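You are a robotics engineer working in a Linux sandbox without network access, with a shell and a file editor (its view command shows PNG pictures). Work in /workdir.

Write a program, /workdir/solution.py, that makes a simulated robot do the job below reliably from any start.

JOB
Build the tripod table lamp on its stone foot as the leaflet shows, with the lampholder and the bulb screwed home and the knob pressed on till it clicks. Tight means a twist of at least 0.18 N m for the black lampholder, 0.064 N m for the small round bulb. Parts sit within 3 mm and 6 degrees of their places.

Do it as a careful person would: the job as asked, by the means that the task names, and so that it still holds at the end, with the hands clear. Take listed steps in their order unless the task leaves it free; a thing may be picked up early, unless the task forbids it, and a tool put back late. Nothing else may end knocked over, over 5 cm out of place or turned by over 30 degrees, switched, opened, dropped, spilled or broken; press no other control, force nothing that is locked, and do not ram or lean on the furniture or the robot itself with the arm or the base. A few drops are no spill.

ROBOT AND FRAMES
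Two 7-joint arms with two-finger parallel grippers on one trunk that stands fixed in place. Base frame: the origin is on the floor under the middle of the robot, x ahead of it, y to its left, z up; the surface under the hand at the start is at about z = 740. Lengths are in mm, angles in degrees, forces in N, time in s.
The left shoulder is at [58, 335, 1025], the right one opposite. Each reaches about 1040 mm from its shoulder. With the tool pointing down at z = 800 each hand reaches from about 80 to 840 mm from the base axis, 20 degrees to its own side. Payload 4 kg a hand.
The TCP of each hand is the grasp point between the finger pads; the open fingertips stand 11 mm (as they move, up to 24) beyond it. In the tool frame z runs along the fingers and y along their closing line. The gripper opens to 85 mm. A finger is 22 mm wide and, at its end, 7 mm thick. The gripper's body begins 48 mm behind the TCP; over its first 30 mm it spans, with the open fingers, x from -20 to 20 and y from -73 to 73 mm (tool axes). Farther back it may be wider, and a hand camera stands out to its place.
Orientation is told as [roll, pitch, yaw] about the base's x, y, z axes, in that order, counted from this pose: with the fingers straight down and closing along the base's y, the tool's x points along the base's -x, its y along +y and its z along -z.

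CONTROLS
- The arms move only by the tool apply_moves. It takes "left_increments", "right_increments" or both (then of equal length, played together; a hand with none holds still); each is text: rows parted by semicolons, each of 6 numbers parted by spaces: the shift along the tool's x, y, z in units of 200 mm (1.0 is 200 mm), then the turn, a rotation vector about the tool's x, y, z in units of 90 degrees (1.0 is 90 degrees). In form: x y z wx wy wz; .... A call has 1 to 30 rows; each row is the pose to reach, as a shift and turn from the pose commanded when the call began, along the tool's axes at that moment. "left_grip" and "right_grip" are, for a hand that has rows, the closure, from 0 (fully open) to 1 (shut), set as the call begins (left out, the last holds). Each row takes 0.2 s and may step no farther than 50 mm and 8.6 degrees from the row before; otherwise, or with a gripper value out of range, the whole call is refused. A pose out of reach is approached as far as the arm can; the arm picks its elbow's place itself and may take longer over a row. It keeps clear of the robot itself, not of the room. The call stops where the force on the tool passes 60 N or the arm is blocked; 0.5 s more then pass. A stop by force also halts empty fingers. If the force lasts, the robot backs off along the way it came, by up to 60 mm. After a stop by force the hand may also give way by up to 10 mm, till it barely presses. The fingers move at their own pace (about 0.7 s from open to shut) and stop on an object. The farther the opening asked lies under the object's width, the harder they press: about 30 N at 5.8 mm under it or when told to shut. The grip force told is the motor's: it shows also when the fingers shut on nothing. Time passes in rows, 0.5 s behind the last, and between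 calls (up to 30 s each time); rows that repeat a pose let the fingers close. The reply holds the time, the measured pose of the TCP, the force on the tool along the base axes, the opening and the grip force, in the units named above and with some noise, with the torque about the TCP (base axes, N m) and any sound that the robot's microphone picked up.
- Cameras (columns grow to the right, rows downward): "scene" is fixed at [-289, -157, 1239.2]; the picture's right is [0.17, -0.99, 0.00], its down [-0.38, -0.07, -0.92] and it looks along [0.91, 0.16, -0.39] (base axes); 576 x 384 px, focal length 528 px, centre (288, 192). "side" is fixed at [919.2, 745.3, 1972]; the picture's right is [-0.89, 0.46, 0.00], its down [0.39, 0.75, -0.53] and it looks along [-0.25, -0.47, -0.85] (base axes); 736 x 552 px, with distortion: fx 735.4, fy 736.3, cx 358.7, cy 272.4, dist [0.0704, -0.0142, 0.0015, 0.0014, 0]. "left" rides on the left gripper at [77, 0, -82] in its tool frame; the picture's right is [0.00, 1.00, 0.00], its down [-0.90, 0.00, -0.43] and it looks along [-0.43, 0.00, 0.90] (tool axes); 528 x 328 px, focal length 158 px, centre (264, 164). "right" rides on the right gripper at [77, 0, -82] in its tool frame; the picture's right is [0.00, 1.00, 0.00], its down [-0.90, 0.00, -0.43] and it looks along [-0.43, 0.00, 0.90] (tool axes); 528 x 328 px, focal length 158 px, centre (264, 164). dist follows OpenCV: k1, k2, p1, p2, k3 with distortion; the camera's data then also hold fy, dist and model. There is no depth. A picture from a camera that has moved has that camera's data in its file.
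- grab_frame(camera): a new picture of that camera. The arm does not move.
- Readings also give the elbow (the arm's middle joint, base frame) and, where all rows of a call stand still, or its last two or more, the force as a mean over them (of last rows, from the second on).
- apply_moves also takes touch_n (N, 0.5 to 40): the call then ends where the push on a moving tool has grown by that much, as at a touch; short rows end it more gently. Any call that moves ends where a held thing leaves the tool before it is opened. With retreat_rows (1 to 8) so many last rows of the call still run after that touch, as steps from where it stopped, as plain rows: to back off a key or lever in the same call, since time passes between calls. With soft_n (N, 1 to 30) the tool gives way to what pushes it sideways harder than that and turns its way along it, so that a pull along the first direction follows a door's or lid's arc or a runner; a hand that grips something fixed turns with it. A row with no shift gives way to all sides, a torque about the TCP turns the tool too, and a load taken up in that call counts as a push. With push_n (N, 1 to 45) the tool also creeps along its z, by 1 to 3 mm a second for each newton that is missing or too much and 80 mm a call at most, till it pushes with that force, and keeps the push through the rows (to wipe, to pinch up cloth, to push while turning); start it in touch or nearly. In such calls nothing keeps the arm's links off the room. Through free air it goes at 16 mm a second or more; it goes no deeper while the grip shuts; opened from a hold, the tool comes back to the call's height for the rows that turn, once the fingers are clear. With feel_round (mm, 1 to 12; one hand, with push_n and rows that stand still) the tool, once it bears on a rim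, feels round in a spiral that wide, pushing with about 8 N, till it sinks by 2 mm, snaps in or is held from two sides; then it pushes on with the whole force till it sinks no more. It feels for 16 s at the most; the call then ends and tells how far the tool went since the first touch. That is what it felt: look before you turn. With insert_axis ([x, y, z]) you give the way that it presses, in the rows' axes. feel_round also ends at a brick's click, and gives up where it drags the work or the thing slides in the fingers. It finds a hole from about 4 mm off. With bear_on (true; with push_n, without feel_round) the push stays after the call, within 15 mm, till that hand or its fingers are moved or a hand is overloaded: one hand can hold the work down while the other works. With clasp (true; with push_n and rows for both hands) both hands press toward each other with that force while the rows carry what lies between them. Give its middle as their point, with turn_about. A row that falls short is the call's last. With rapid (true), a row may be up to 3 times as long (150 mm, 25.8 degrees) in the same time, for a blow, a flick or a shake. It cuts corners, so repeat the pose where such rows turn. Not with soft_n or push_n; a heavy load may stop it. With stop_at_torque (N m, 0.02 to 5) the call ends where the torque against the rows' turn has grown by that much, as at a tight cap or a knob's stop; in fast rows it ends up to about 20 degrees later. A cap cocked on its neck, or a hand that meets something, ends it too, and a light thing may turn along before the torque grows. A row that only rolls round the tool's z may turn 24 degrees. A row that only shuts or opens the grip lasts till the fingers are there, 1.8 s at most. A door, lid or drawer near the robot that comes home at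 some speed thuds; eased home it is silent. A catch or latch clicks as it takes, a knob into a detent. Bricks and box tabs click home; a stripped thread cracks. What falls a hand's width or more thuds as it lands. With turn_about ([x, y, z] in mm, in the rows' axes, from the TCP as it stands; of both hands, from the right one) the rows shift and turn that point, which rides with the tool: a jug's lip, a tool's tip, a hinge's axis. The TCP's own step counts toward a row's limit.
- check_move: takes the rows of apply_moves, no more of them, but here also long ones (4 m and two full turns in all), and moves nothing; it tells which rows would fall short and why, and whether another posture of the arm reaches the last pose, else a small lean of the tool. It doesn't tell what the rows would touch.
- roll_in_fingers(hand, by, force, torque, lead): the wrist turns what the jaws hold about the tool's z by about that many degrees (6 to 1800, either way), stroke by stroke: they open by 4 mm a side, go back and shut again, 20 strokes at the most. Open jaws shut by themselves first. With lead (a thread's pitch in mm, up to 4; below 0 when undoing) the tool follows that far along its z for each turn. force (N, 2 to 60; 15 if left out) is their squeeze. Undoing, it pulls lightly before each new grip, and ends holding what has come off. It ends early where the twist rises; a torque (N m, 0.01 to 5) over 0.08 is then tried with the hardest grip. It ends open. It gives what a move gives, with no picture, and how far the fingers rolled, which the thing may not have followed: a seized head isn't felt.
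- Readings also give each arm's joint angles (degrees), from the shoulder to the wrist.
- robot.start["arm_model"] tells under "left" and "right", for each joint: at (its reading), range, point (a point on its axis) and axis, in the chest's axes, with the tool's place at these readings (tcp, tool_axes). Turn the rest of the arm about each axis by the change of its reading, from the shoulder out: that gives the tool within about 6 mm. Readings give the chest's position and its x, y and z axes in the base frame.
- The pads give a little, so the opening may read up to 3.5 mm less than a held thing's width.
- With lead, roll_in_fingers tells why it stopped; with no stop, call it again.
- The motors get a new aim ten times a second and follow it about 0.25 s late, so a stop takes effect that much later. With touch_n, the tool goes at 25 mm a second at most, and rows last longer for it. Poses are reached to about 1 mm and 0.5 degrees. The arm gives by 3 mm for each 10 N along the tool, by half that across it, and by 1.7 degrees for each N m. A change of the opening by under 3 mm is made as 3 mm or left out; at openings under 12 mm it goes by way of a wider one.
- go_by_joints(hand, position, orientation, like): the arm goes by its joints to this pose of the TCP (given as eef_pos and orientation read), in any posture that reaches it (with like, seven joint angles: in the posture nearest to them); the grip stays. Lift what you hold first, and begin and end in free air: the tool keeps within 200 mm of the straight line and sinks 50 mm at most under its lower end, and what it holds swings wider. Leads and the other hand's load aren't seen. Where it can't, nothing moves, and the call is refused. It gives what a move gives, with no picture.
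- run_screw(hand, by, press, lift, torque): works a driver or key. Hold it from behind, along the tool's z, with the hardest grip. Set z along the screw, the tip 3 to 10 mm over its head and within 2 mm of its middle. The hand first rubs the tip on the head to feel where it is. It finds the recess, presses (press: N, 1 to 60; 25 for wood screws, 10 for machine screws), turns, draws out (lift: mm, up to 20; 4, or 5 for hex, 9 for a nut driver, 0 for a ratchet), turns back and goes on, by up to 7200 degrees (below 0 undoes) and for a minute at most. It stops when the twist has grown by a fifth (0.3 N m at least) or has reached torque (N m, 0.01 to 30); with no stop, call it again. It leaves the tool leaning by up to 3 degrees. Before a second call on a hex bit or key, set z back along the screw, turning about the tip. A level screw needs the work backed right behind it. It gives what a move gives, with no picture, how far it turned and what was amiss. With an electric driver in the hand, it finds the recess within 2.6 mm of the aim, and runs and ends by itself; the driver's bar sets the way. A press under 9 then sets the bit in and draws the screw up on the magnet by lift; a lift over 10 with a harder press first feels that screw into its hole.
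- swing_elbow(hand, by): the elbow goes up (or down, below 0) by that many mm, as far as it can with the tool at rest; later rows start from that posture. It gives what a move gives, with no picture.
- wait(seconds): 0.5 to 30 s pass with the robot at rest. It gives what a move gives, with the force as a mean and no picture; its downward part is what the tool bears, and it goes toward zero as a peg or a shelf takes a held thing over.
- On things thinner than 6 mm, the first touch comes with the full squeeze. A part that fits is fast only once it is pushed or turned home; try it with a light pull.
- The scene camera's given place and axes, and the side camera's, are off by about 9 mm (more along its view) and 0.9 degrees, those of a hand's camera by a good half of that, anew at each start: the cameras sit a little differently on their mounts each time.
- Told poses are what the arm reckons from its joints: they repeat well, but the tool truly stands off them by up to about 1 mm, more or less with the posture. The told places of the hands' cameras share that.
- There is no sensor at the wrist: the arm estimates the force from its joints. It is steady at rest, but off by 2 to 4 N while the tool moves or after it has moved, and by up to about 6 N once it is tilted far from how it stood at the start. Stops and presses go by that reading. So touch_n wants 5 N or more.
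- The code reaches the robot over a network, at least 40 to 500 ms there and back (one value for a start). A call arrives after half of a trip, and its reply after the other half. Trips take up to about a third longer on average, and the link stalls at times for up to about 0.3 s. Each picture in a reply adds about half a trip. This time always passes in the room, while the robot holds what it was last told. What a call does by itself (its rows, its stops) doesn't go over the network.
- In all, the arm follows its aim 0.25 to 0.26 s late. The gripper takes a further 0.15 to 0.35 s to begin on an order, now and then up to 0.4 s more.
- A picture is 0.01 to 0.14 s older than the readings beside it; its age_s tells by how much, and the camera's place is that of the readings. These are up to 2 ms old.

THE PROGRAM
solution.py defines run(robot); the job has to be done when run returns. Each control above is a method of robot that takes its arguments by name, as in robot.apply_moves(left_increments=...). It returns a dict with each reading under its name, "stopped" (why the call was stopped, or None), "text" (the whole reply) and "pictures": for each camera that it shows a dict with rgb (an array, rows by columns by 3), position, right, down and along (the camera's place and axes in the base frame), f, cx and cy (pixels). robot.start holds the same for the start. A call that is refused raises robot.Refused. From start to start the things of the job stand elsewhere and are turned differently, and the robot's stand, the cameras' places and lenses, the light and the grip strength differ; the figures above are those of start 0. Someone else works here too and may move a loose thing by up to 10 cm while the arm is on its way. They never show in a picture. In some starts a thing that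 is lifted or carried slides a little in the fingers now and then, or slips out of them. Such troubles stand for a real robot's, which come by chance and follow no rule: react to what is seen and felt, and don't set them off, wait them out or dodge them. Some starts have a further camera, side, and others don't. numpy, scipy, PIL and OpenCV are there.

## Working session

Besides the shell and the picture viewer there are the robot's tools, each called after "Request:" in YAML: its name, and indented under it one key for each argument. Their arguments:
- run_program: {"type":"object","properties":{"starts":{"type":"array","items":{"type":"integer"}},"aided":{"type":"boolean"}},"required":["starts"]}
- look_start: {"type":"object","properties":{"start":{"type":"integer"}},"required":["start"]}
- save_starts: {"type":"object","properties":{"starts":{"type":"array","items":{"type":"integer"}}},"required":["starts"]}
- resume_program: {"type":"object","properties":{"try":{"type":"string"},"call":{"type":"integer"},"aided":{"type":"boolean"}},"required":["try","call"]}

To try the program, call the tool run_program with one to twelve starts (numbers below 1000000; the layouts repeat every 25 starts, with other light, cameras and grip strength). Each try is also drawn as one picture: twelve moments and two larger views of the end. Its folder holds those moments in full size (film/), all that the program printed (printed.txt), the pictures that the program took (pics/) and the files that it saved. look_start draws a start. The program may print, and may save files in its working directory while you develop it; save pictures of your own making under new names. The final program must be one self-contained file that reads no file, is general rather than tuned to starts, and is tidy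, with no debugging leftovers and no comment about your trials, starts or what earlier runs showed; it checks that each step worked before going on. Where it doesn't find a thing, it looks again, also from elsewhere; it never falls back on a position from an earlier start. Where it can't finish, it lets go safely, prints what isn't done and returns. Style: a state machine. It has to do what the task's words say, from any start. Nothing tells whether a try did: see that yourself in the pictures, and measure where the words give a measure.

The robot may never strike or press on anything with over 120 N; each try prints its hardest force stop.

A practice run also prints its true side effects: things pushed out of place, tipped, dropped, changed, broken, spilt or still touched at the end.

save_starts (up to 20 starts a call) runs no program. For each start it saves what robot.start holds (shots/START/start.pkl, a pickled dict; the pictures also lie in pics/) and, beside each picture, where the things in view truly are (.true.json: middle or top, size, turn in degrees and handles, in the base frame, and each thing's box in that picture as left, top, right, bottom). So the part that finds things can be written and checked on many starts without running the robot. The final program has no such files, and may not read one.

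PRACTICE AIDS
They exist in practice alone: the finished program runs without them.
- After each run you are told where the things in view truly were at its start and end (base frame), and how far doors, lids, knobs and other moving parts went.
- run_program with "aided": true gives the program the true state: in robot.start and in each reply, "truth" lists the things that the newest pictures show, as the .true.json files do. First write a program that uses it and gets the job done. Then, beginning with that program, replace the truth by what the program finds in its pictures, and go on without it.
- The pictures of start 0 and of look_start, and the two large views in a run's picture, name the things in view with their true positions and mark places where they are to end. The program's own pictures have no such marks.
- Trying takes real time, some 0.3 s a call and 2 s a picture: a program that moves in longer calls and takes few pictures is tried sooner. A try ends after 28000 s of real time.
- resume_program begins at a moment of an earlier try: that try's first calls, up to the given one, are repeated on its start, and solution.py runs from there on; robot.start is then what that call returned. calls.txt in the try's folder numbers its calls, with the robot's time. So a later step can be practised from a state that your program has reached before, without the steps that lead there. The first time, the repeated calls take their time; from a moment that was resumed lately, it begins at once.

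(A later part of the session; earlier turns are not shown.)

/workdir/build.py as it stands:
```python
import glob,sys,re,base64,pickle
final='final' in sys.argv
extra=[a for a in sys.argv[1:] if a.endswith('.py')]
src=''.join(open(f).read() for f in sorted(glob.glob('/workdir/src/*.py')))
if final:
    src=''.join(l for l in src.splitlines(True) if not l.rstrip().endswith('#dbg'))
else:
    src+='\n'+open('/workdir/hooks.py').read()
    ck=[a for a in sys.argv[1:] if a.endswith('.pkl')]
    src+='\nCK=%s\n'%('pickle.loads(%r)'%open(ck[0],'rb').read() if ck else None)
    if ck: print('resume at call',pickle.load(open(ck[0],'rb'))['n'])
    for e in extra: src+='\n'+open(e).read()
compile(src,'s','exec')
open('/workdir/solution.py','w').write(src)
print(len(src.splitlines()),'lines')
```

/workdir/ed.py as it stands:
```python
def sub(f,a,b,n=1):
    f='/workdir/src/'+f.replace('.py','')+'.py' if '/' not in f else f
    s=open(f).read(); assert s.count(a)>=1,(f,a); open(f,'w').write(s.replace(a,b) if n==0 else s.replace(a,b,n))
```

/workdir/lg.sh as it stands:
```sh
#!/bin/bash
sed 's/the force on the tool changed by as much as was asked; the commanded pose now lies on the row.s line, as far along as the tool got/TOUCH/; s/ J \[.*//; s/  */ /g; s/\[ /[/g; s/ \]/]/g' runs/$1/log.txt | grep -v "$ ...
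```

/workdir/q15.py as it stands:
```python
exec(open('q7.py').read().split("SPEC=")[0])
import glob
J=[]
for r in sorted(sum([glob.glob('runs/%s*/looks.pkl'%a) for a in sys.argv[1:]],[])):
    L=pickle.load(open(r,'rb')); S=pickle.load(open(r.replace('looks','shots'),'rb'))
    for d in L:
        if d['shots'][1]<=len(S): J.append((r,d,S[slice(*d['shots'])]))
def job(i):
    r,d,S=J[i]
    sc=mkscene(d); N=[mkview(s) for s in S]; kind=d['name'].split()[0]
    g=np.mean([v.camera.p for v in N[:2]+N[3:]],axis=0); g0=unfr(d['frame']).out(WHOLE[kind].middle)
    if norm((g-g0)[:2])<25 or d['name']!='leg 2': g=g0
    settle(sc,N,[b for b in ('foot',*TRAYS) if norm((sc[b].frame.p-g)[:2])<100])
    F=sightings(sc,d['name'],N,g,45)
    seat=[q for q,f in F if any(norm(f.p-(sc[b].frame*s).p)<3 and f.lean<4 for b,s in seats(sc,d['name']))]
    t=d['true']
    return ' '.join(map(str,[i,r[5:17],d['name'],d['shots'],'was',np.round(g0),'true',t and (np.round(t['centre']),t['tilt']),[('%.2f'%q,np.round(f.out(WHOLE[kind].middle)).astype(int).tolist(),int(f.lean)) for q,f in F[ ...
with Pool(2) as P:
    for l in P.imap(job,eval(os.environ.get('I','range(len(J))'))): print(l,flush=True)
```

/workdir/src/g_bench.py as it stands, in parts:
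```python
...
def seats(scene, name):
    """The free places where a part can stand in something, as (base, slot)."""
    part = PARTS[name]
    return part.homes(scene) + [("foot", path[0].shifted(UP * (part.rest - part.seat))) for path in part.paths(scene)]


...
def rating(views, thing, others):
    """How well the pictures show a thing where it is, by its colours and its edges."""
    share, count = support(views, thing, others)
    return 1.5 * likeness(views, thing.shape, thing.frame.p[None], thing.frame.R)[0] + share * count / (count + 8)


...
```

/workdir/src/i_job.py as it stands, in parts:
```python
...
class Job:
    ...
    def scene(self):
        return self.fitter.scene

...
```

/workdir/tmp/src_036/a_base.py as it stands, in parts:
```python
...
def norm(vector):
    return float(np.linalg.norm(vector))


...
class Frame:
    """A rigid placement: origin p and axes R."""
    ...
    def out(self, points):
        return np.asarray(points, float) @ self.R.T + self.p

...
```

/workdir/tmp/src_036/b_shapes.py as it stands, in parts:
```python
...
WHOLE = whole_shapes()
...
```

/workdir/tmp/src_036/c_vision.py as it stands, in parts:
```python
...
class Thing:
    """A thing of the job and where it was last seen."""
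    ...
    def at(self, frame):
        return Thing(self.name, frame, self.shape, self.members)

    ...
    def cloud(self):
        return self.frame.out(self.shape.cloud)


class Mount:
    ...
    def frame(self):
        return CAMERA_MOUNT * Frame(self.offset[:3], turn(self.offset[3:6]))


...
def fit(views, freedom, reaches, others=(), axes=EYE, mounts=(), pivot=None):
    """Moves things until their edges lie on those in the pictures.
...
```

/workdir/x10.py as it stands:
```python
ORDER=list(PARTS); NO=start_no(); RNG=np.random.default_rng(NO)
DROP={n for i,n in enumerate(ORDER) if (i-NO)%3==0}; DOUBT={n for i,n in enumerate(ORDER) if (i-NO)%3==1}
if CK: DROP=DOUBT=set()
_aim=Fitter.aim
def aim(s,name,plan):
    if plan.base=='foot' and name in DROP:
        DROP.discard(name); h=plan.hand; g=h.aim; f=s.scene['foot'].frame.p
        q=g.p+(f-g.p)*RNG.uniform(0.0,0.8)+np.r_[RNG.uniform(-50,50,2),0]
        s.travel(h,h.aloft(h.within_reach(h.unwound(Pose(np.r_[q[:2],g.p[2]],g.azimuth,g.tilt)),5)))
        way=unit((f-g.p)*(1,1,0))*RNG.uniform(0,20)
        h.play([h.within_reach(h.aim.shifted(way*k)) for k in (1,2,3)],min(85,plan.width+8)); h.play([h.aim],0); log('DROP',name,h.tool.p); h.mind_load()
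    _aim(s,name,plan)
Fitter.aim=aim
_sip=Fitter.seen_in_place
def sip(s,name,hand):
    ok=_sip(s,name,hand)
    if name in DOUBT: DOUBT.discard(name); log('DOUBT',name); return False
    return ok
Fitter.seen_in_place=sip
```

View /workdir/tmp/m.png

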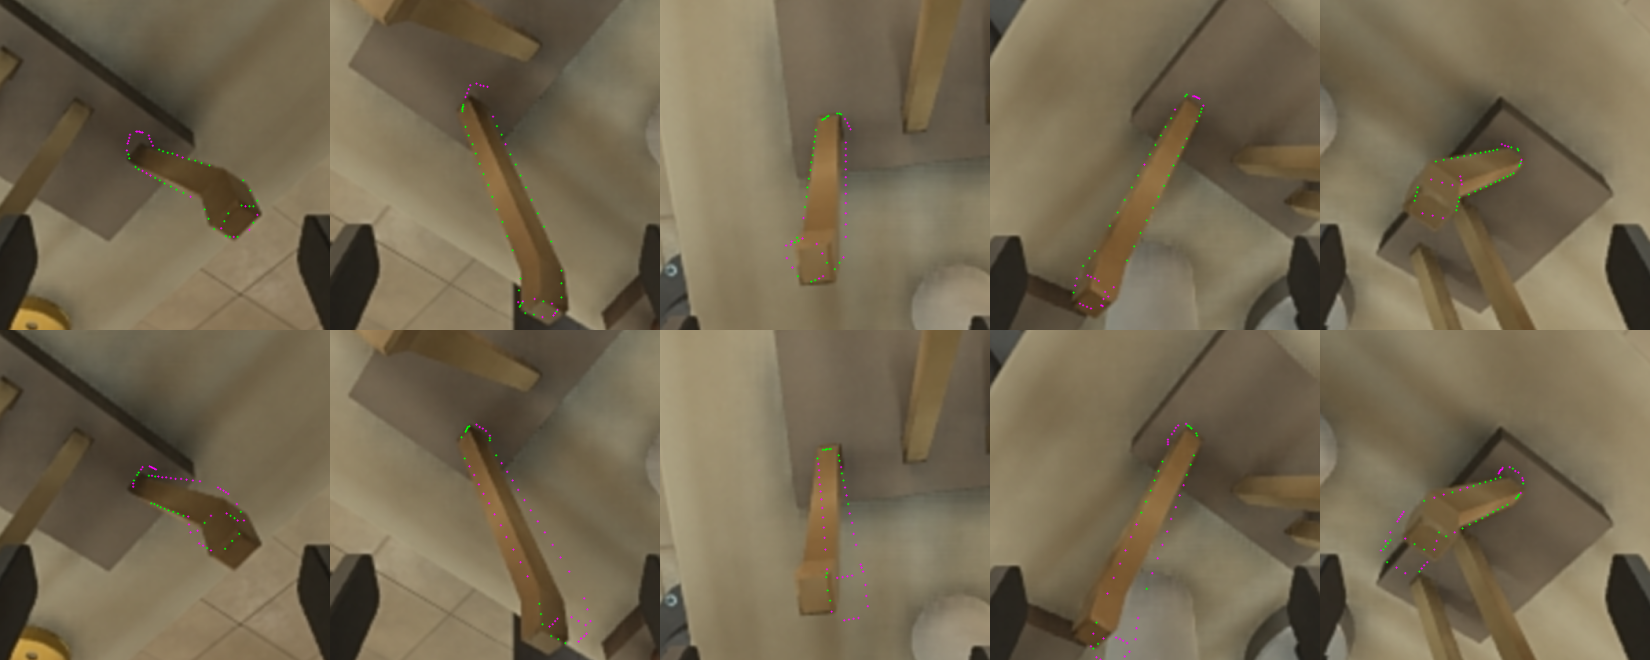

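```bash
cd /workdir && cat > /tmp/e.py <<'EOF'
from ed import sub
sub('g_bench','''    guesses = [(Thing(name, scene[base].frame * slot), Frame()) for base, slot in seats(scene, name)]
    guesses = [guess for guess in guesses if norm((guess[0].frame.out(WHOLE[kind].middle) - centre)[:2]) < half + 40]
    for thing in [thing.at(thing.frame) for thing, _ in guesses]:
        fit(views, {thing: (0.7, 0.7, 1, 0, 0, 1)}, (2, 1.5), others)
        seated.append((rating(views, thing, others) + 0.3 * close, thing.frame))
''','''    for base, slot in seats(scene, name):
        thing, rocks = Thing(name, scene[base].frame * slot), base == "rack"
        if norm((thing.frame.out(WHOLE[kind].middle) - centre)[:2]) < half + 40:
            guesses.append((thing.at(thing.frame), Frame()))
            fit(views, {thing: (0.7, 0.7, 1, 3 * rocks, 0, 1)}, (8, 5, 3) * rocks + (2, 1.5), others, thing.frame.R)
            seated.append((rating(views, thing, others) + 0.3 * close, thing.frame))
''')
sub('g_bench','''    seated, found, props = [], [], cKDTree(scene.cloud())''','''    guesses, seated, found, props = [], [], [], cKDTree(scene.cloud())''')
EOF
PYTHONPATH=/workdir python3 /tmp/e.py && python3 build.py && I="[2,4,22,23,24,25,33,36,37]" python3 q15.py 036 | grep -v settle
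```

```text
2600 lines
2 036_start201 leg 3 (53, 58) was [ 695. -167.  760.] true (array([ 695., -169.,  760.]), 82) [('1.90', [695, -167, 759], 83), ('1.87', [695, -167, 760], 83)] seat [ 0.29 -0.03]
4 036_start201 leg 3 (78, 83) was [674. -15. 803.] true (array([674., -16., 804.]), 3) [('2.42', [674, -15, 803], 2), ('2.15', [674, -15, 804], 2)] seat [2.42 2.15]
22 036_start205 leg 1 (65, 70) was [512.  40. 804.] true (array([511.,  40., 804.]), 3) [('2.38', [512, 40, 804], 2), ('2.08', [512, 40, 804], 2)] seat [2.38 2.08]
23 036_start205 leg 1 (71, 76) was [509.  42. 804.] true (array([509.,  42., 804.]), 5) [('2.42', [509, 42, 804], 4), ('2.07', [509, 42, 803], 4)] seat [1.51 0.52]
24 036_start205 leg 1 (77, 82) was [511.  44. 799.] true (array([508.,  42., 804.]), 5) [('2.35', [509, 43, 804], 4), ('1.80', [509, 42, 802], 16)] seat [1.5  0.55]
25 036_start205 leg 1 (115, 120) was [506.  34. 803.] true (array([506.,  33., 804.]), 3) [('2.46', [506, 34, 803], 2), ('2.12', [506, 34, 803], 2)] seat [2.46 2.12]
33 036_start212 leg 2 (42, 47) was [679.  51. 745.] true (array([680.,  52., 745.]), 90) [('1.97', [679, 51, 745], 90), ('1.94', [680, 51, 745], 90)] seat [0.42 0.11]
36 036_start212 leg 2 (66, 71) was [743. 126. 814.] true (array([739., 122., 804.]), 3) [('1.90', [652, 161, 803], 2), ('1.60', [652, 161, 804], 2)] seat [1.9 1.6]
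37 036_start215 leg 2 (41, 46) was [709. 105. 797.] true (array([714., 110., 804.]), 3) [('1.79', [578, -6, 765], 91), ('1.77', [578, -6, 765], 91)] seat [0.41 0.14]
```

```bash
cd /workdir && cp -r src tmp/src_037 && python3 build.py x10.py
```

```text
2620 lines
```

Request:
run_program:
  starts: [212,215,219,223]
  aided: true

```text
start 212: the program ran to its end; ended at 2964 s after 1244 calls; force stops 0; side effects: none; picture: runs/037_start212/film.png
truly, at the start (base frame, mm): stone lamp foot middle [691.0, -73.0, 825.0], turned -56.0 degrees; oak lamp leg middle [688.0, 189.0, 804.0], turned -142.0 degrees; oak lamp leg middle [714.0, 156.0, 804.0], turned -142.0 degrees; oak lamp leg middle [740.0, 123.0, 804.0], turned -142.0 degrees; brass leg collar middle [790.0, 6.0, 748.0], turned -17.0 degrees; walnut bead middle [412.0, -54.0, 766.0], turned -138.0 degrees; brass neck sleeve middle [368.0, -95.0, 766.0], turned -138.0 degrees; brass lamp cup middle [601.0, 76.0, 746.0], turned 85.0 degrees; cream cover sleeve middle [455.0, -102.0, 774.0], turned -138.0 degrees; opal diffuser tube middle [818.0, 222.0, 786.0], turned 9.0 degrees; navy lampshade middle [538.0, -239.0, 787.0], turned 137.0 degrees; black lampholder middle [411.0, -142.0, 775.0], turned -138.0 degrees; small round bulb middle [366.0, -182.0, 779.0], turned -138.0 degrees; black dimmer knob middle [323.0, -135.0, 766.0], turned -138.0 degrees; lamp fittings board middle [389.0, -118.0, 753.0], turned -138.0 degrees; leg rack middle [712.0, 154.0, 751.0], turned -142.0 degrees
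truly, at the end (base frame, mm): stone lamp foot middle [632.0, -65.0, 825.0], turned -32.0 degrees; oak lamp leg middle [601.0, -64.0, 805.0], turned 178.0 degrees; oak lamp leg middle [648.0, -39.0, 805.0], turned 58.0 degrees; oak lamp leg middle [646.0, -92.0, 805.0], turned -62.0 degrees; brass leg collar middle [632.0, -66.0, 857.0], turned -21.0 degrees; walnut bead middle [631.0, -65.0, 873.0], turned -39.0 degrees; brass neck sleeve middle [632.0, -66.0, 889.0], turned -62.0 degrees; brass lamp cup middle [632.0, -65.0, 904.0], turned 7.0 degrees; cream cover sleeve middle [631.0, -65.0, 916.0], turned -63.0 degrees; opal diffuser tube middle [820.0, -77.0, 768.0], turned 154.0 degrees; navy lampshade middle [538.0, -239.0, 787.0], turned 137.0 degrees; black lampholder middle [632.0, -65.0, 917.0], turned 76.0 degrees; small round bulb middle [632.0, -65.0, 950.0], turned -145.0 degrees; black dimmer knob middle [607.0, -105.0, 771.0], turned -92.0 degrees
Not done: tube, shade (there is no getting hold of the tube).

start 215: the program ran to its end; ended at 2588 s after 911 calls; force stops 0; side effects: none; picture: runs/037_start215/film.png
truly, at the start (base frame, mm): stone lamp foot middle [750.0, -76.0, 825.0], turned -138.0 degrees; oak lamp leg middle [655.0, 169.0, 804.0], turned -135.0 degrees; oak lamp leg middle [684.0, 140.0, 804.0], turned -135.0 degrees; oak lamp leg middle [714.0, 110.0, 804.0], turned -135.0 degrees; brass leg collar middle [880.0, -22.0, 748.0], turned -53.0 degrees; walnut bead middle [448.0, 13.0, 766.0], turned -122.0 degrees; brass neck sleeve middle [416.0, -37.0, 766.0], turned -122.0 degrees; brass lamp cup middle [781.0, 230.0, 746.0], turned -26.0 degrees; cream cover sleeve middle [502.0, -21.0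, 774.0], turned -122.0 degrees; opal diffuser tube middle [593.0, 43.0, 786.0], turned -58.0 degrees; navy lampshade middle [555.0, -231.0, 787.0], turned 31.0 degrees; black lampholder middle [470.0, -72.0, 775.0], turned -122.0 degrees; small round bulb middle [438.0, -122.0, 779.0], turned -122.0 degrees; black dimmer knob middle [384.0, -88.0, 766.0], turned -122.0 degrees; leg rack middle [682.0, 138.0, 751.0], turned -135.0 degrees; lamp fittings board middle [443.0, -55.0, 753.0], turned -122.0 degrees
truly, at the end (base frame, mm): stone lamp foot middle [630.0, -63.0, 825.0], turned -137.0 degrees; oak lamp leg middle [640.0, -34.0, 805.0], turned 73.0 degrees; oak lamp leg middle [783.0, -92.0, 749.0], turned -163.0 degrees; oak lamp leg middle [714.0, 110.0, 804.0], turned -135.0 degrees; brass leg collar middle [880.0, -22.0, 748.0], turned -53.0 degrees; walnut bead middle [448.0, 13.0, 766.0], turned -122.0 degrees; brass neck sleeve middle [416.0, -37.0, 766.0], turned -122.0 degrees; brass lamp cup middle [781.0, 230.0, 746.0], turned -26.0 degrees; cream cover sleeve middle [502.0, -21.0, 774.0], turned -122.0 degrees; opal diffuser tube middle [593.0, 42.0, 786.0], turned -58.0 degrees; navy lampshade middle [555.0, -231.0, 787.0], turned 31.0 degrees; black lampholder middle [470.0, -72.0, 775.0], turned -122.0 degrees; small round bulb middle [438.0, -122.0, 779.0], turned -122.0 degrees; black dimmer knob middle [599.0, -28.0, 771.0], turned -168.0 degrees
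Not done: leg 2, leg 3, collar, bead, sleeve, cup, holder, cover, bulb, tube, shade (the leg 2 has slipped out of the fingers).

start 219: the program ran to its end; ended at 3366 s after 1454 calls; force stops 0; side effects: none; picture: runs/037_start219/film.png
truly, at the start (base frame, mm): stone lamp foot middle [465.0, 352.0, 825.0], turned -89.0 degrees; oak lamp leg middle [247.0, 430.0, 804.0], turned -88.0 degrees; oak lamp leg middle [289.0, 431.0, 804.0], turned -88.0 degrees; oak lamp leg middle [331.0, 433.0, 804.0], turned -88.0 degrees; brass leg collar middle [505.0, 470.0, 748.0], turned 91.0 degrees; walnut bead middle [238.0, 207.0, 766.0], turned -92.0 degrees; brass neck sleeve middle [236.0, 148.0, 766.0], turned -92.0 degrees; brass lamp cup middle [277.0, 601.0, 746.0], turned 105.0 degrees; cream cover sleeve middle [302.0, 205.0, 774.0], turned -92.0 degrees; opal diffuser tube middle [445.0, 683.0, 786.0], turned -154.0 degrees; navy lampshade middle [491.0, 155.0, 787.0], turned 93.0 degrees; black lampholder middle [300.0, 145.0, 775.0], turned -92.0 degrees; small round bulb middle [297.0, 85.0, 779.0], turned -92.0 degrees; black dimmer knob middle [233.0, 88.0, 766.0], turned -92.0 degrees; lamp fittings board middle [268.0, 146.0, 753.0], turned -92.0 degrees; leg rack middle [289.0, 429.0, 751.0], turned -88.0 degrees
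truly, at the end (base frame, mm): stone lamp foot middle [463.0, 352.0, 825.0], turned -94.0 degrees; oak lamp leg middle [494.0, 350.0, 805.0], turned -5.0 degrees; oak lamp leg middle [450.0, 380.0, 805.0], turned 116.0 degrees; oak lamp leg middle [446.0, 327.0, 805.0], turned -124.0 degrees; brass leg collar middle [463.0, 352.0, 857.0], turned 82.0 degrees; walnut bead middle [463.0, 352.0, 873.0], turned 179.0 degrees; brass neck sleeve middle [463.0, 352.0, 889.0], turned -49.0 degrees; brass lamp cup middle [464.0, 352.0, 904.0], turned 144.0 degrees; cream cover sleeve middle [464.0, 352.0, 916.0], turned 94.0 degrees; opal diffuser tube middle [464.0, 352.0, 946.0], turned -143.0 degrees; navy lampshade middle [464.0, 353.0, 949.0], turned 24.0 degrees; black lampholder middle [463.0, 352.0, 917.0], turned -167.0 degrees; small round bulb middle [464.0, 352.0, 950.0], turned -53.0 degrees; black dimmer knob middle [417.0, 356.0, 771.0], turned 142.0 degrees
The lamp is built.

start 223: the program ran to its end; ended at 2950 s after 1254 calls; force stops 0; side effects: none; picture: runs/037_start223/film.png
truly, at the start (base frame, mm): stone lamp foot middle [563.0, -126.0, 825.0], turned 140.0 degrees; oak lamp leg middle [588.0, 104.0, 804.0], turned -121.0 degrees; oak lamp leg middle [623.0, 82.0, 804.0], turned -121.0 degrees; oak lamp leg middle [659.0, 60.0, 804.0], turned -121.0 degrees; brass leg collar middle [459.0, -47.0, 748.0], turned -156.0 degrees; walnut bead middle [355.0, -131.0, 766.0], turned -136.0 degrees; brass neck sleeve middle [312.0, -172.0, 766.0], turned -136.0 degrees; brass lamp cup middle [794.0, 165.0, 746.0], turned 166.0 degrees; cream cover sleeve middle [399.0, -177.0, 774.0], turned -136.0 degrees; opal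 diffuser tube middle [783.0, -63.0, 786.0], turned 0.0 degrees; navy lampshade middle [474.0, -318.0, 787.0], turned 33.0 degrees; black lampholder middle [356.0, -218.0, 775.0], turned -136.0 degrees; small round bulb middle [313.0, -260.0, 779.0], turned -136.0 degrees; black dimmer knob middle [269.0, -214.0, 766.0], turned -136.0 degrees; leg rack middle [622.0, 80.0, 751.0], turned -121.0 degrees; lamp fittings board middle [334.0, -195.0, 753.0], turned -136.0 degrees
truly, at the end (base frame, mm): stone lamp foot middle [561.0, -127.0, 825.0], turned 123.0 degrees; oak lamp leg middle [588.0, -141.0, 805.0], turned -27.0 degrees; oak lamp leg middle [560.0, -96.0, 805.0], turned 93.0 degrees; oak lamp leg middle [536.0, -143.0, 805.0], turned -147.0 degrees; brass leg collar middle [561.0, -127.0, 857.0], turned -90.0 degrees; walnut bead middle [561.0, -127.0, 873.0], turned -76.0 degrees; brass neck sleeve middle [560.0, -126.0, 889.0], turned -80.0 degrees; brass lamp cup middle [561.0, -127.0, 904.0], turned 132.0 degrees; cream cover sleeve middle [561.0, -127.0, 916.0], turned -90.0 degrees; opal diffuser tube middle [562.0, -126.0, 946.0], turned 2.0 degrees; navy lampshade middle [561.0, -126.0, 949.0], turned 3.0 degrees; black lampholder middle [561.0, -127.0, 917.0], turned 75.0 degrees; small round bulb middle [561.0, -127.0, 950.0], turned -97.0 degrees; black dimmer knob middle [601.0, -101.0, 771.0], turned -69.0 degrees
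The lamp is built.
```

```bash
cd /workdir && python3 sm.py 037
```

```text
## 037_start212  | knob:r15 33 24 | leg1:l25i(-12) | leg1:l25i 7 | leg2:r35i(-16) <<#36 DROP leg 2 [639.9 8.8 1034.4]>> <<#36 the leg 2 has slipped out of the fingers>> | leg2:r105i(-56) <<#44 retrieve leg 2 to None [459.29 -20.42 745.] lean 90 pick 15.00 put 15.00 width 12 worth -56.52>> | leg2:l-35(-30) <<#52 retrieve leg 2 to rack [20.45 -42. 7.8] lean 0 pick 55.00 put -35.00 width 12 worth -30.13>> 7 | leg2:l-7 <<#63 the leg 2 is not where it was>> | leg2:l-7 <<#69 the leg 2 is not where it was>> | leg2:l-7 S(8.1,z0.3,4.5°,m10) S(4.7,z-1.3,-2.5°,m13) 20 21 20 21 8 | leg3:r35i(-15) <<#90 the leg 3 has slid in the fingers>> 8 | coll:l25 110 | bead:l25(-12) <<#109 DROP bead [448.8 -4.7 968.1]>> <<#109 the bead has slipped out of the fingers>> | bead:l25 126 | slee:l25(-13) 141 | cup:r25 <<#136 the cup is not where it was>> | cup:r25 158 | hold:r0 <<#150 DROP holder [534.1 -75.3 978.2]>> <<#150 the holder has slipped out of the fingers>> | hold:r0 166 | cove:l25 160 | bulb:r0 185 | tube:l25 <<#184 DROP tube [709.7 13.4 1028.5]>> <<#184 the tube has slipped out of the fingers>> <<#192 there is no getting hold of the tube>> <<#197 there is no getting hold of the tube>> <<#202 there is no getting hold of the tube>> <<#202 END ['tube', 'shade']>>
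## 037_start215  | knob:r15(-14) 24 <<#18 the knob does not click>> | knob:l25(-15) | knob:l25(-12) | leg1:l-25 7 | leg2:l-25 <<#37 DROP leg 2 [587.1 -7.9 1034.4]>> <<#37 the leg 2 has slipped out of the fingers>> | leg2:r135(-143) <<#45 retrieve leg 2 to None [722.54 -109.26 752.56] lean 113 pick 22.00 put 22.00 width 10 worth -143.54>> | leg2:r135(-143) <<#53 retrieve leg 2 to None [633.94 -278.06 752.56] lean 113 pick 22.00 put 22.00 width 10 worth -143.28>> | leg2:r135(-143) <<#61 retrieve leg 2 to None [722.49 -109.1 752.56] lean 113 pick 22.00 put 22.00 width 10 worth -143.33>> | leg2:r135(-143) <<#69 retrieve leg 2 to None [634.32 -277.88 752.56] lean 113 pick 22.00 put 22.00 width 10 worth -143.40>> | leg2:r135(-143) <<#77 retrieve leg 2 to None [722.41 -108.81 752.56] lean 113 pick 22.00 put 22.00 width 10 worth -143.34>> | leg2:r135(-143) <<#85 retrieve leg 2 to None [634.27 -277.9 752.56] lean 113 pick 22.00 put 22.00 width 10 worth -143.37>> | leg2:r135(-143) <<#93 retrieve leg 2 to None [722.49 -109.08 752.56] lean 113 pick 22.00 put 22.00 width 10 worth -143.33>> | leg2:r135(-143) <<#101 retrieve leg 2 to None [633.82 -278.12 752.56] lean 113 pick 22.00 put 22.00 width 10 worth -143.38>> | leg2:r135(-143) <<#109 retrieve leg 2 to None [722.58 -109.39 752.56] lean 113 pick 22.00 put 22.00 width 10 worth -143.33>> | leg2:r135(-143) <<#117 retrieve leg 2 to None [633.66 -278.2 752.56] lean 113 pick 22.00 put 22.00 width 10 worth -143.26>> | leg2:r135(-143) <<#125 retrieve leg 2 to None [722.64 -109.59 752.56] lean 113 pick 22.00 put 22.00 width 10 worth -143.32>> <<#133 END ['leg 2', 'leg 3', 'collar', 'bead', 'sleeve', 'cup', 'holder', 'cover', 'bulb', 'tube', 'shade']>>
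## 037_start219  | knob:l15(-14) <<#13 DROP knob [380.5 309.4 970.4]>> <<#13 the knob has slipped out of the fingers>> | knob:l-95i(-53) <<#21 retrieve knob to None [538.5 598.58 750.69] lean 90 pick -5.00 put -5.00 width 22 worth -53.90>> | knob:l65(-17) <<#29 retrieve knob to None [584.73 516.59 740.] lean 0 pick -25.00 put 65.00 width 22 worth -17.82>> | knob:l15 24 | leg1:l0(-21) 7 | leg2:l-7(-15) S(4.2,z2.1,1.8°,m7) S(4.6,z-1.8,-1.7°,m11) 20 7 | leg3:l-15 <<#65 DROP leg 3 [395.2 369.7 1035.4]>> <<#65 the leg 3 has slipped out of the fingers>> | leg3:l95i(-49) <<#73 retrieve leg 3 to None [584.85 471.74 745.] lean 90 pick 5.00 put 5.00 width 12 worth -49.27>> | leg3:l-35(-18) <<#81 retrieve leg 3 to rack [20.45 42. 7.8] lean 0 pick 55.00 put -35.00 width 12 worth -18.63>> S(11.9,z-1.7,-4.1°,m9) 18 5 | leg3:l-15 <<#94 the leg 3 is not where it was>> | leg3:l-15 7 | coll:l25 110 | bead:r25(-22) | bead:r25(-19) 126 | slee:r25(-17) <<#132 DROP sleeve [346.3 263.1 970.3]>> <<#132 the sleeve has slipped out of the fingers>> | slee:r25(-17) 142 | cup:l15 <<#148 the cup is not where it was>> | cup:l15 158 | hold:l0 166 | cove:l15 <<#173 DROP cover [405.2 222.9 980.1]>> <<#173 the cover has slipped out of the fingers>> | cove:l-85i(-57) <<#181 retrieve cover to None [530.96 575.68 756.18] lean 90 pick 5.00 put 5.00 width 32 worth -57.90>> | cove:l145i(-16) <<#189 retrieve cover to None [568.96 456.82 772.] lean 180 pick 55.00 put -35.00 width 33 worth -16.45>> | cove:l25 160 | bulb:l0 185 | tube:l25 170 160 | shad:l25i <<#219 DROP shade [438.6 153.5 1044.7]>> <<#219 the shade has slipped out of the fingers>> | shad:l25i 169 169 161 <<#235 END []>>
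## 037_start223  | knob:l15(-17) | knob:l15(-14) 33 24 | leg1:l25i <<#26 DROP leg 1 [558.8 -60.6 1034.1]>> <<#26 the leg 1 has slipped out of the fingers>> | leg1:r95i(-52) <<#34 retrieve leg 1 to None [706.09 -350.15 745.] lean 90 pick 5.00 put 5.00 width 12 worth -52.77>> | leg1:r-35(-21) <<#42 retrieve leg 1 to rack [20.45 -42. 7.8] lean 0 pick 55.00 put -35.00 width 12 worth -21.08>> S(12.8,z-0.2,-4.4°,m8) 20 20 6 | leg1:r-7 S(4.1,z-5.8,-2.6°,m5) 16 24 10 | leg2:l25i 8 | leg3:r25i 7 | coll:l25 <<#84 DROP collar [518.8 -123.2 966.6]>> <<#84 the collar has slipped out of the fingers>> | coll:l25 110 | bead:l25(-12) 126 | slee:l25(-13) 142 | cup:l25 <<#118 DROP cup [723.3 -3.3 962.9]>> <<#118 the cup has slipped out of the fingers>> | cup:l25 <<#130 the tube is not where it was>> 158 | hold:r0 166 | cove:l25 160 | bulb:r0 <<#151 DROP bulb [513. -154.2 997.6]>> <<#151 the bulb has slipped out of the fingers>> | bulb:r-45i(-73) <<#159 retrieve bulb to None [716.63 -20.9 746.6] lean 74 pick 60.59 put 29.00 width 39 worth -73.51>> | bulb:r-35i <<#167 retrieve bulb to None [591.12 -262.14 740.] lean 0 pick 39.00 put -35.00 width 39 worth -5.64>> | bulb:r0 <<#176 the shade is not where it was>> | bulb:r0 185 | tube:r25 169 160 | shad:r25 161 <<#205 END []>>
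```

```bash
cd /workdir && ./lg.sh 037_start215 'track\|confirm\|offset\|settle' | sed -n 14,60p; ls runs/037_start215 | head -40; cat q9.py | head -40
```

```text
[171|13] site 0.00 [0. 0. 0.] 0.00 -19.35 13
[171|13] ===== knob right 15.00 0.00 -14.44
[194|15] grasp knob op 22.00 off [0.36 -0.19 0.11] [0.04 -0. -0.16]
[232|18] try knob level 24.1 off [-0.38 0.16] F [1.5 1.1 -0.3]
[240|18] pressed right p [600.6 -29.3 806.5] d [0.67 1.78 0.] F [-0.4 2.1 2.8] op 0.00 g 23.10 stop stopped in row 20 (right hand): TOUCH []
[245|18] pressed right p [600.7 -29.5 806.3] d [0.77 1.58 0.] F [-0.2 0.8 4.] op 0.00 g 22.80 stop stopped in row 10 (right hand): TOUCH []
[249|18] pressed right p [601. -29.9 806.3] d [1.07 1.18 0.] F [0.4 1.1 6.2] op 0.00 g 23.70 stop stopped in row 7 (right hand): TOUCH []
[250|18] TROUBLE the knob does not click
[254|18] ===== knob left 25.00 0.00 -15.97
[306|25] mount left [4.1 1.61 1.23 0.18 -0.11 -0. -0.39]
[307|25] ===== knob left 25.00 0.00 -12.79
[324|27] grasp knob op 21.60 off [0.45 -0.11 -0.31] [-0.12 -0.2 0.05]
[332|27] pressed left p [597.6 -30.2 804.9] d [0.4 -0.39 0.] F [-2.5 1. 4.1] op 0.00 g 22.90 stop stopped in row 20 (left hand): TOUCH ['heard: snap']
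[336|28] check knob [-0.79 0.69 0.06] [-0.27 0.1 -0.] 1.00 6
[336|28] DOUBT knob
[336|28] ===== leg 1 left -25.00 0.00 -9.01
[350|30] grasp leg 1 op 10.10 off [-0.4 -0.07 -0.14] [0.01 -0.03 0.26]
[382|33] try leg 1 level 7.4 off [0.35 -0.56] F [-2.4 3. 2.2]
[387|34] check leg 1 [0.2 0.31 0.04] [0.31 0.34 0.3] 1.00 44
[387|34] ===== leg 2 left -25.00 0.00 -9.16
[399|36] grasp leg 2 op 10.10 off [-0.88 -0.21 -0.16] [0.01 0.07 0.01]
[408|37] DROP leg 2 [587.1 -7.9 1034.4]
[408|37] TROUBLE the leg 2 has slipped out of the fingers
[427|40] glimpse leg 2 2.08 [723.39 21.18 748.92] 67.00
[483|45] examine leg 2 1.87 [723.36 21.2 748.92] lean 67.0 axis [-0.92 0.06 0.39]
[483|45] true [724. 21. 749.] tilt 113 yaw 176.00 err [-0.64 0.2 -0.08]
[483|45] ends [160.24 160.81]
[489|45] ===== leg 2 right 135.00 -0.00 -143.54
[489|45] retrieve leg 2 to None [722.54 -109.26 752.56] lean 113 pick 22.00 put 22.00 width 10 worth -143.54
[517|47] grasp leg 2 op 10.10 off [-0.24 -0.01 0.13] [0.01 -0.1 -0.27]
[592|53] examine leg 2 1.73 [779.78 -93.08 748.92] lean 67.0 axis [-0.88 -0.26 0.39]
[592|53] true [779. -93. 749.] tilt 113 yaw -164.00 err [0.78 -0.08 -0.08]
[592|53] ends [77.25 119.75]
[598|53] ===== leg 2 right 135.00 -0.00 -143.28
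[598|53] retrieve leg 2 to None [633.94 -278.06 752.56] lean 113 pick 22.00 put 22.00 width 10 worth -143.28
[618|55] grasp leg 2 op 10.10 off [-0.04 0.42 -0.01] [0.04 -0.3 0.14]
[694|61] examine leg 2 1.59 [662.64 -334.85 748.92] lean 67.0 axis [-0.4 0.83 0.39]
[694|61] true [662. -333. 749.] tilt 113 yaw 116.00 err [0.64 -1.85 -0.08]
[694|61] ends [74.65 115.31]
[700|61] ===== leg 2 right 135.00 -0.00 -143.33
[700|61] retrieve leg 2 to None [722.49 -109.1 752.56] lean 113 pick 22.00 put 22.00 width 10 worth -143.33
[724|63] grasp leg 2 op 10.10 off [0.24 -0.2 -0.54] [0.09 -0.1 -0.21]
[799|69] examine leg 2 1.75 [782.66 -91.72 748.92] lean 67.0 axis [-0.89 -0.25 0.39]
[799|69] true [783. -91. 749.] tilt 113 yaw -164.00 err [-0.34 -0.72 -0.08]
[799|69] ends [85.49 136.74]
[805|69] ===== leg 2 right 135.00 -0.00 -143.40
[805|69] retrieve leg 2 to None [634.32 -277.88 752.56] lean 113 pick 22.00 put 22.00 width 10 worth -143.40
calls.txt
ck_047_site_knob.pkl
ck_075_choose_knob.pkl
ck_075_site_knob.pkl
ck_103_insert_knob.pkl
ck_108_fasten_knob.pkl
ck_120_recover_knob.pkl
ck_123_choose_knob.pkl
ck_158_choose_knob.pkl
ck_172_fasten_knob.pkl
ck_182_choose_leg1.pkl
ck_207_insert_leg1.pkl
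ck_213_fasten_leg1.pkl
ck_219_choose_leg2.pkl
ck_238_recover_leg2.pkl
ck_283_choose_leg2.pkl
ck_311_take_stock_leg2.pkl
ck_343_choose_leg2.pkl
ck_368_take_stock_leg2.pkl
ck_399_choose_leg2.pkl
ck_424_take_stock_leg2.pkl
ck_456_choose_leg2.pkl
ck_481_take_stock_leg2.pkl
ck_512_choose_leg2.pkl
ck_537_take_stock_leg2.pkl
ck_569_choose_leg2.pkl
ck_594_take_stock_leg2.pkl
ck_625_choose_leg2.pkl
ck_650_take_stock_leg2.pkl
ck_682_choose_leg2.pkl
ck_707_take_stock_leg2.pkl
ck_738_choose_leg2.pkl
ck_763_take_stock_leg2.pkl
ck_795_choose_leg2.pkl
ck_820_take_stock_leg2.pkl
ck_851_choose_leg2.pkl
ck_876_take_stock_leg2.pkl
ck_908_choose_leg2.pkl
film
film.png
exec(open('q7.py').read().split("if __name__")[0])
C=cases(SPEC.split(','))
for i,d in enumerate(C):
    if 'leg' not in d['name'] or i in(3,5): continue
    N=[mkview(s) for s in d['S']]; sh=WHOLE['leg']
    f=unfr(pickle.load(open('tmp/cases/fit_%s_%d.pkl'%(d['run'],d['S'][0]['last']['t']),'rb')))
    if i==2: R=turn((0,0,31))@turn((0,126,0)); f=Frame(d['p']+1-R@sh.middle,R)
    core=f.out(between((0,0,18),(-41,0,98),20,0)); side=unit(np.cross(core[-1]-core[0],UP))
    def tones(P):
        o=[]
        for v in N:
            u,z=v.project(P); ok=v.inside(u,z)&~v.hidden(P,[]); u=np.round(u[ok]).astype(int); o.append(v.tones[u[:,1],u[:,0]])
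        return np.percentile(np.vstack(o),(10,50,90),axis=0).T
    print(i,'leg',*tones(core),' | around',*tones(np.vstack([core+side*18,core-side*18])))
```

```bash
cd /workdir && ./lg.sh 037_start212 'offset' | sed -n '/#*|5[0-9]\]/,/|8[0-9]\]/p' | head -70; ./lg.sh 037_start212 | tail -22
```

```text
[568|52] examine leg 2 1.94 [512.38 8.75 745.] lean 90.0 axis [0.64 0.77 0.]
[568|52] true [512. 9. 745.] tilt 90 yaw 140.00 err [0.38 -0.25 0.]
[568|52] ends [158.52 109.48]
[568|52] ===== leg 2 left -35.00 90.00 -30.13
[568|52] retrieve leg 2 to rack [20.45 -42. 7.8] lean 0 pick 55.00 put -35.00 width 12 worth -30.13
[584|53] confirm leg 2 [-1.98 0.67 0.] -0.93 1.00 29
[590|54] confirm leg 2 [0.86 -0.33 0.] 0.51 0.80 55
[593|54] grasp leg 2 op 11.90 off [0.79 0.03 0.26] [-0.21 -0.1 -0.06]
[596|55] track leg 2 [-0.45 0.35] turn 0.3 under [-0.08 -0.09 0.02] margin 0.0 
[612|56] confirm rack [0.01 0.55 0.] -0.10 0.91 66
[620|57] track leg 2 [-0.8 0.7] turn 0.3 under [0.19 -0.24 -0.23] margin 0.2 
[620|57] confirm rack [0.33 -0.13 0.] 0.40 0.93 74
[629|57] try leg 2 level 6.9 off [0.62 -1.18] F [1.4 -0.3 -0.9]
[668|62] settle rack [-0.48 -0.63 0.] -140.93 0.90 317
[680|62] examine leg 2 1.98 [651.98 160.06 803.29] lean 2.9 axis [-0.04 -0.02 1.]
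[680|62] true [651. 160. 804.] tilt 3 yaw 39.00 err [0.98 0.06 -0.71]
[680|62] ends [133.96 72.41]
[680|62] seated leg 2 rack [1.18 0.02 -0.47] 0.52
[680|62] ===== leg 2 left -7.00 0.00 -11.30
[690|63] confirm rack [3.04 5.26 0.] -3.96 0.66 126
[690|63] confirm leg 2 [-0.27 0.41 0.] 0.26 44
[690|63] TROUBLE the leg 2 is not where it was
[724|68] settle rack [-0.11 0.23 0.] -145.18 0.87 318
[736|68] examine leg 2 2.04 [653.92 172.21 803.51] lean 4.7 axis [-0.08 0.02 1.]
[736|68] true [653. 172. 804.] tilt 4 yaw 35.00 err [0.92 0.21 -0.49]
[737|68] ends [164.46 106.32]
[737|68] seated leg 2 rack [1.23 -0.48 -0.11] 3.68
[737|68] ===== leg 2 left -7.00 0.00 -11.19
[746|69] confirm rack [2.11 1.51 0.] 1.89 0.44 114
[746|69] confirm leg 2 [0.07 -0.13 0.] 0.13 29
[746|69] TROUBLE the leg 2 is not where it was
[778|74] settle rack [3.39 3.2 0.] -149.98 0.81 327
[791|74] examine leg 2 2.03 [660.68 181.98 803.84] lean 4.9 axis [-0.08 0.03 1.]
[791|74] true [660. 181. 804.] tilt 5 yaw 30.00 err [0.68 0.98 -0.16]
[791|74] ends [147.6 92.58]
[791|74] seated leg 2 rack [1.23 -0.86 0.24] 3.95
[791|74] ===== leg 2 left -7.00 0.00 -11.13
[801|75] confirm rack [-1.86 -1.05 0.] 2.37 0.79 113
[801|75] confirm leg 2 [0.04 -0.11 0.] 0.67 29
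[805|76] confirm rack [-0.43 0.26 0.] 0.35 0.71 129
[805|76] confirm leg 2 [0.01 -0.01 0.] 0.78 44
[808|76] grasp leg 2 op 10.00 off [-0.33 -1.73 0.37] [-3.83 -0.05 0.09]
[811|77] track leg 2 [0.88 2.17] turn 4.5 under [6.84 4.29 0.31] margin 9.5 SLID
[817|78] confirm foot [0.6 0.21 0.] -0.09 0.98 163
[828|79] track leg 2 [-0.33 0.42] turn -2.5 under [-2.43 -4.05 -1.32] margin 12.7 SLID
[830|80] track leg 2 [-0.1 0.1] turn 0.1 under [0.03 0.05 -0.04] margin 0.0 
[1963|180] rolled 720.00 None [631.6 -65.4 979.3]
[2023|180] rolled 1071.00 the twist at the wrist rose to the torque asked for [631. -65.6 977.8]
[2026|181] confirm foot [0.67 -0.09 0.] 0.21 0.79 207
[2026|181] check bulb [0.04 -0.05 0.22] [0.15 0.14 -0.] 1.00 32
[2026|181] ===== tube left 25.00 0.00 -0.92
[2036|182] confirm tube [-0.85 -0.59 0.] 0.00 0.97 111
[2041|183] confirm tube [0.06 0.1 0.] -0.00 0.93 110
[2045|183] grasp tube op 55.90 off [0.82 -0.3 0.5] [-0.04 0.2 0.09]
[2047|184] track tube [0. 0.] turn -0.1 under [-0.15 0.04 -0.] margin 0.0 
[2054|184] DROP tube [709.7 13.4 1028.5]
[2054|184] TROUBLE the tube has slipped out of the fingers
[2066|187] glimpse tube 2.13 [821.19 -76.83 767.46] 90.00
[2100|192] examine tube 2.03 [820.7 -76.05 768.21] lean 90.1 axis [0.44 0.9 -0.]
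[2100|192] true [820. -77. 768.] tilt 90 yaw 154.00 err [0.7 0.95 0.21]
[2101|192] TROUBLE there is no getting hold of the tube
[2136|197] examine tube 2.03 [820.46 -76. 768.46] lean 90.0 axis [0.44 0.9 -0.]
[2136|197] true [820. -77. 768.] tilt 90 yaw 154.00 err [0.46 1. 0.46]
[2137|197] TROUBLE there is no getting hold of the tube
[2172|202] examine tube 2.05 [820.59 -76.07 768.34] lean 90.1 axis [0.44 0.9 -0.]
[2172|202] true [820. -77. 768.] tilt 90 yaw 154.00 err [0.59 0.93 0.34]
[2172|202] TROUBLE there is no getting hold of the tube
[2180|202] END ['tube', 'shade']
```

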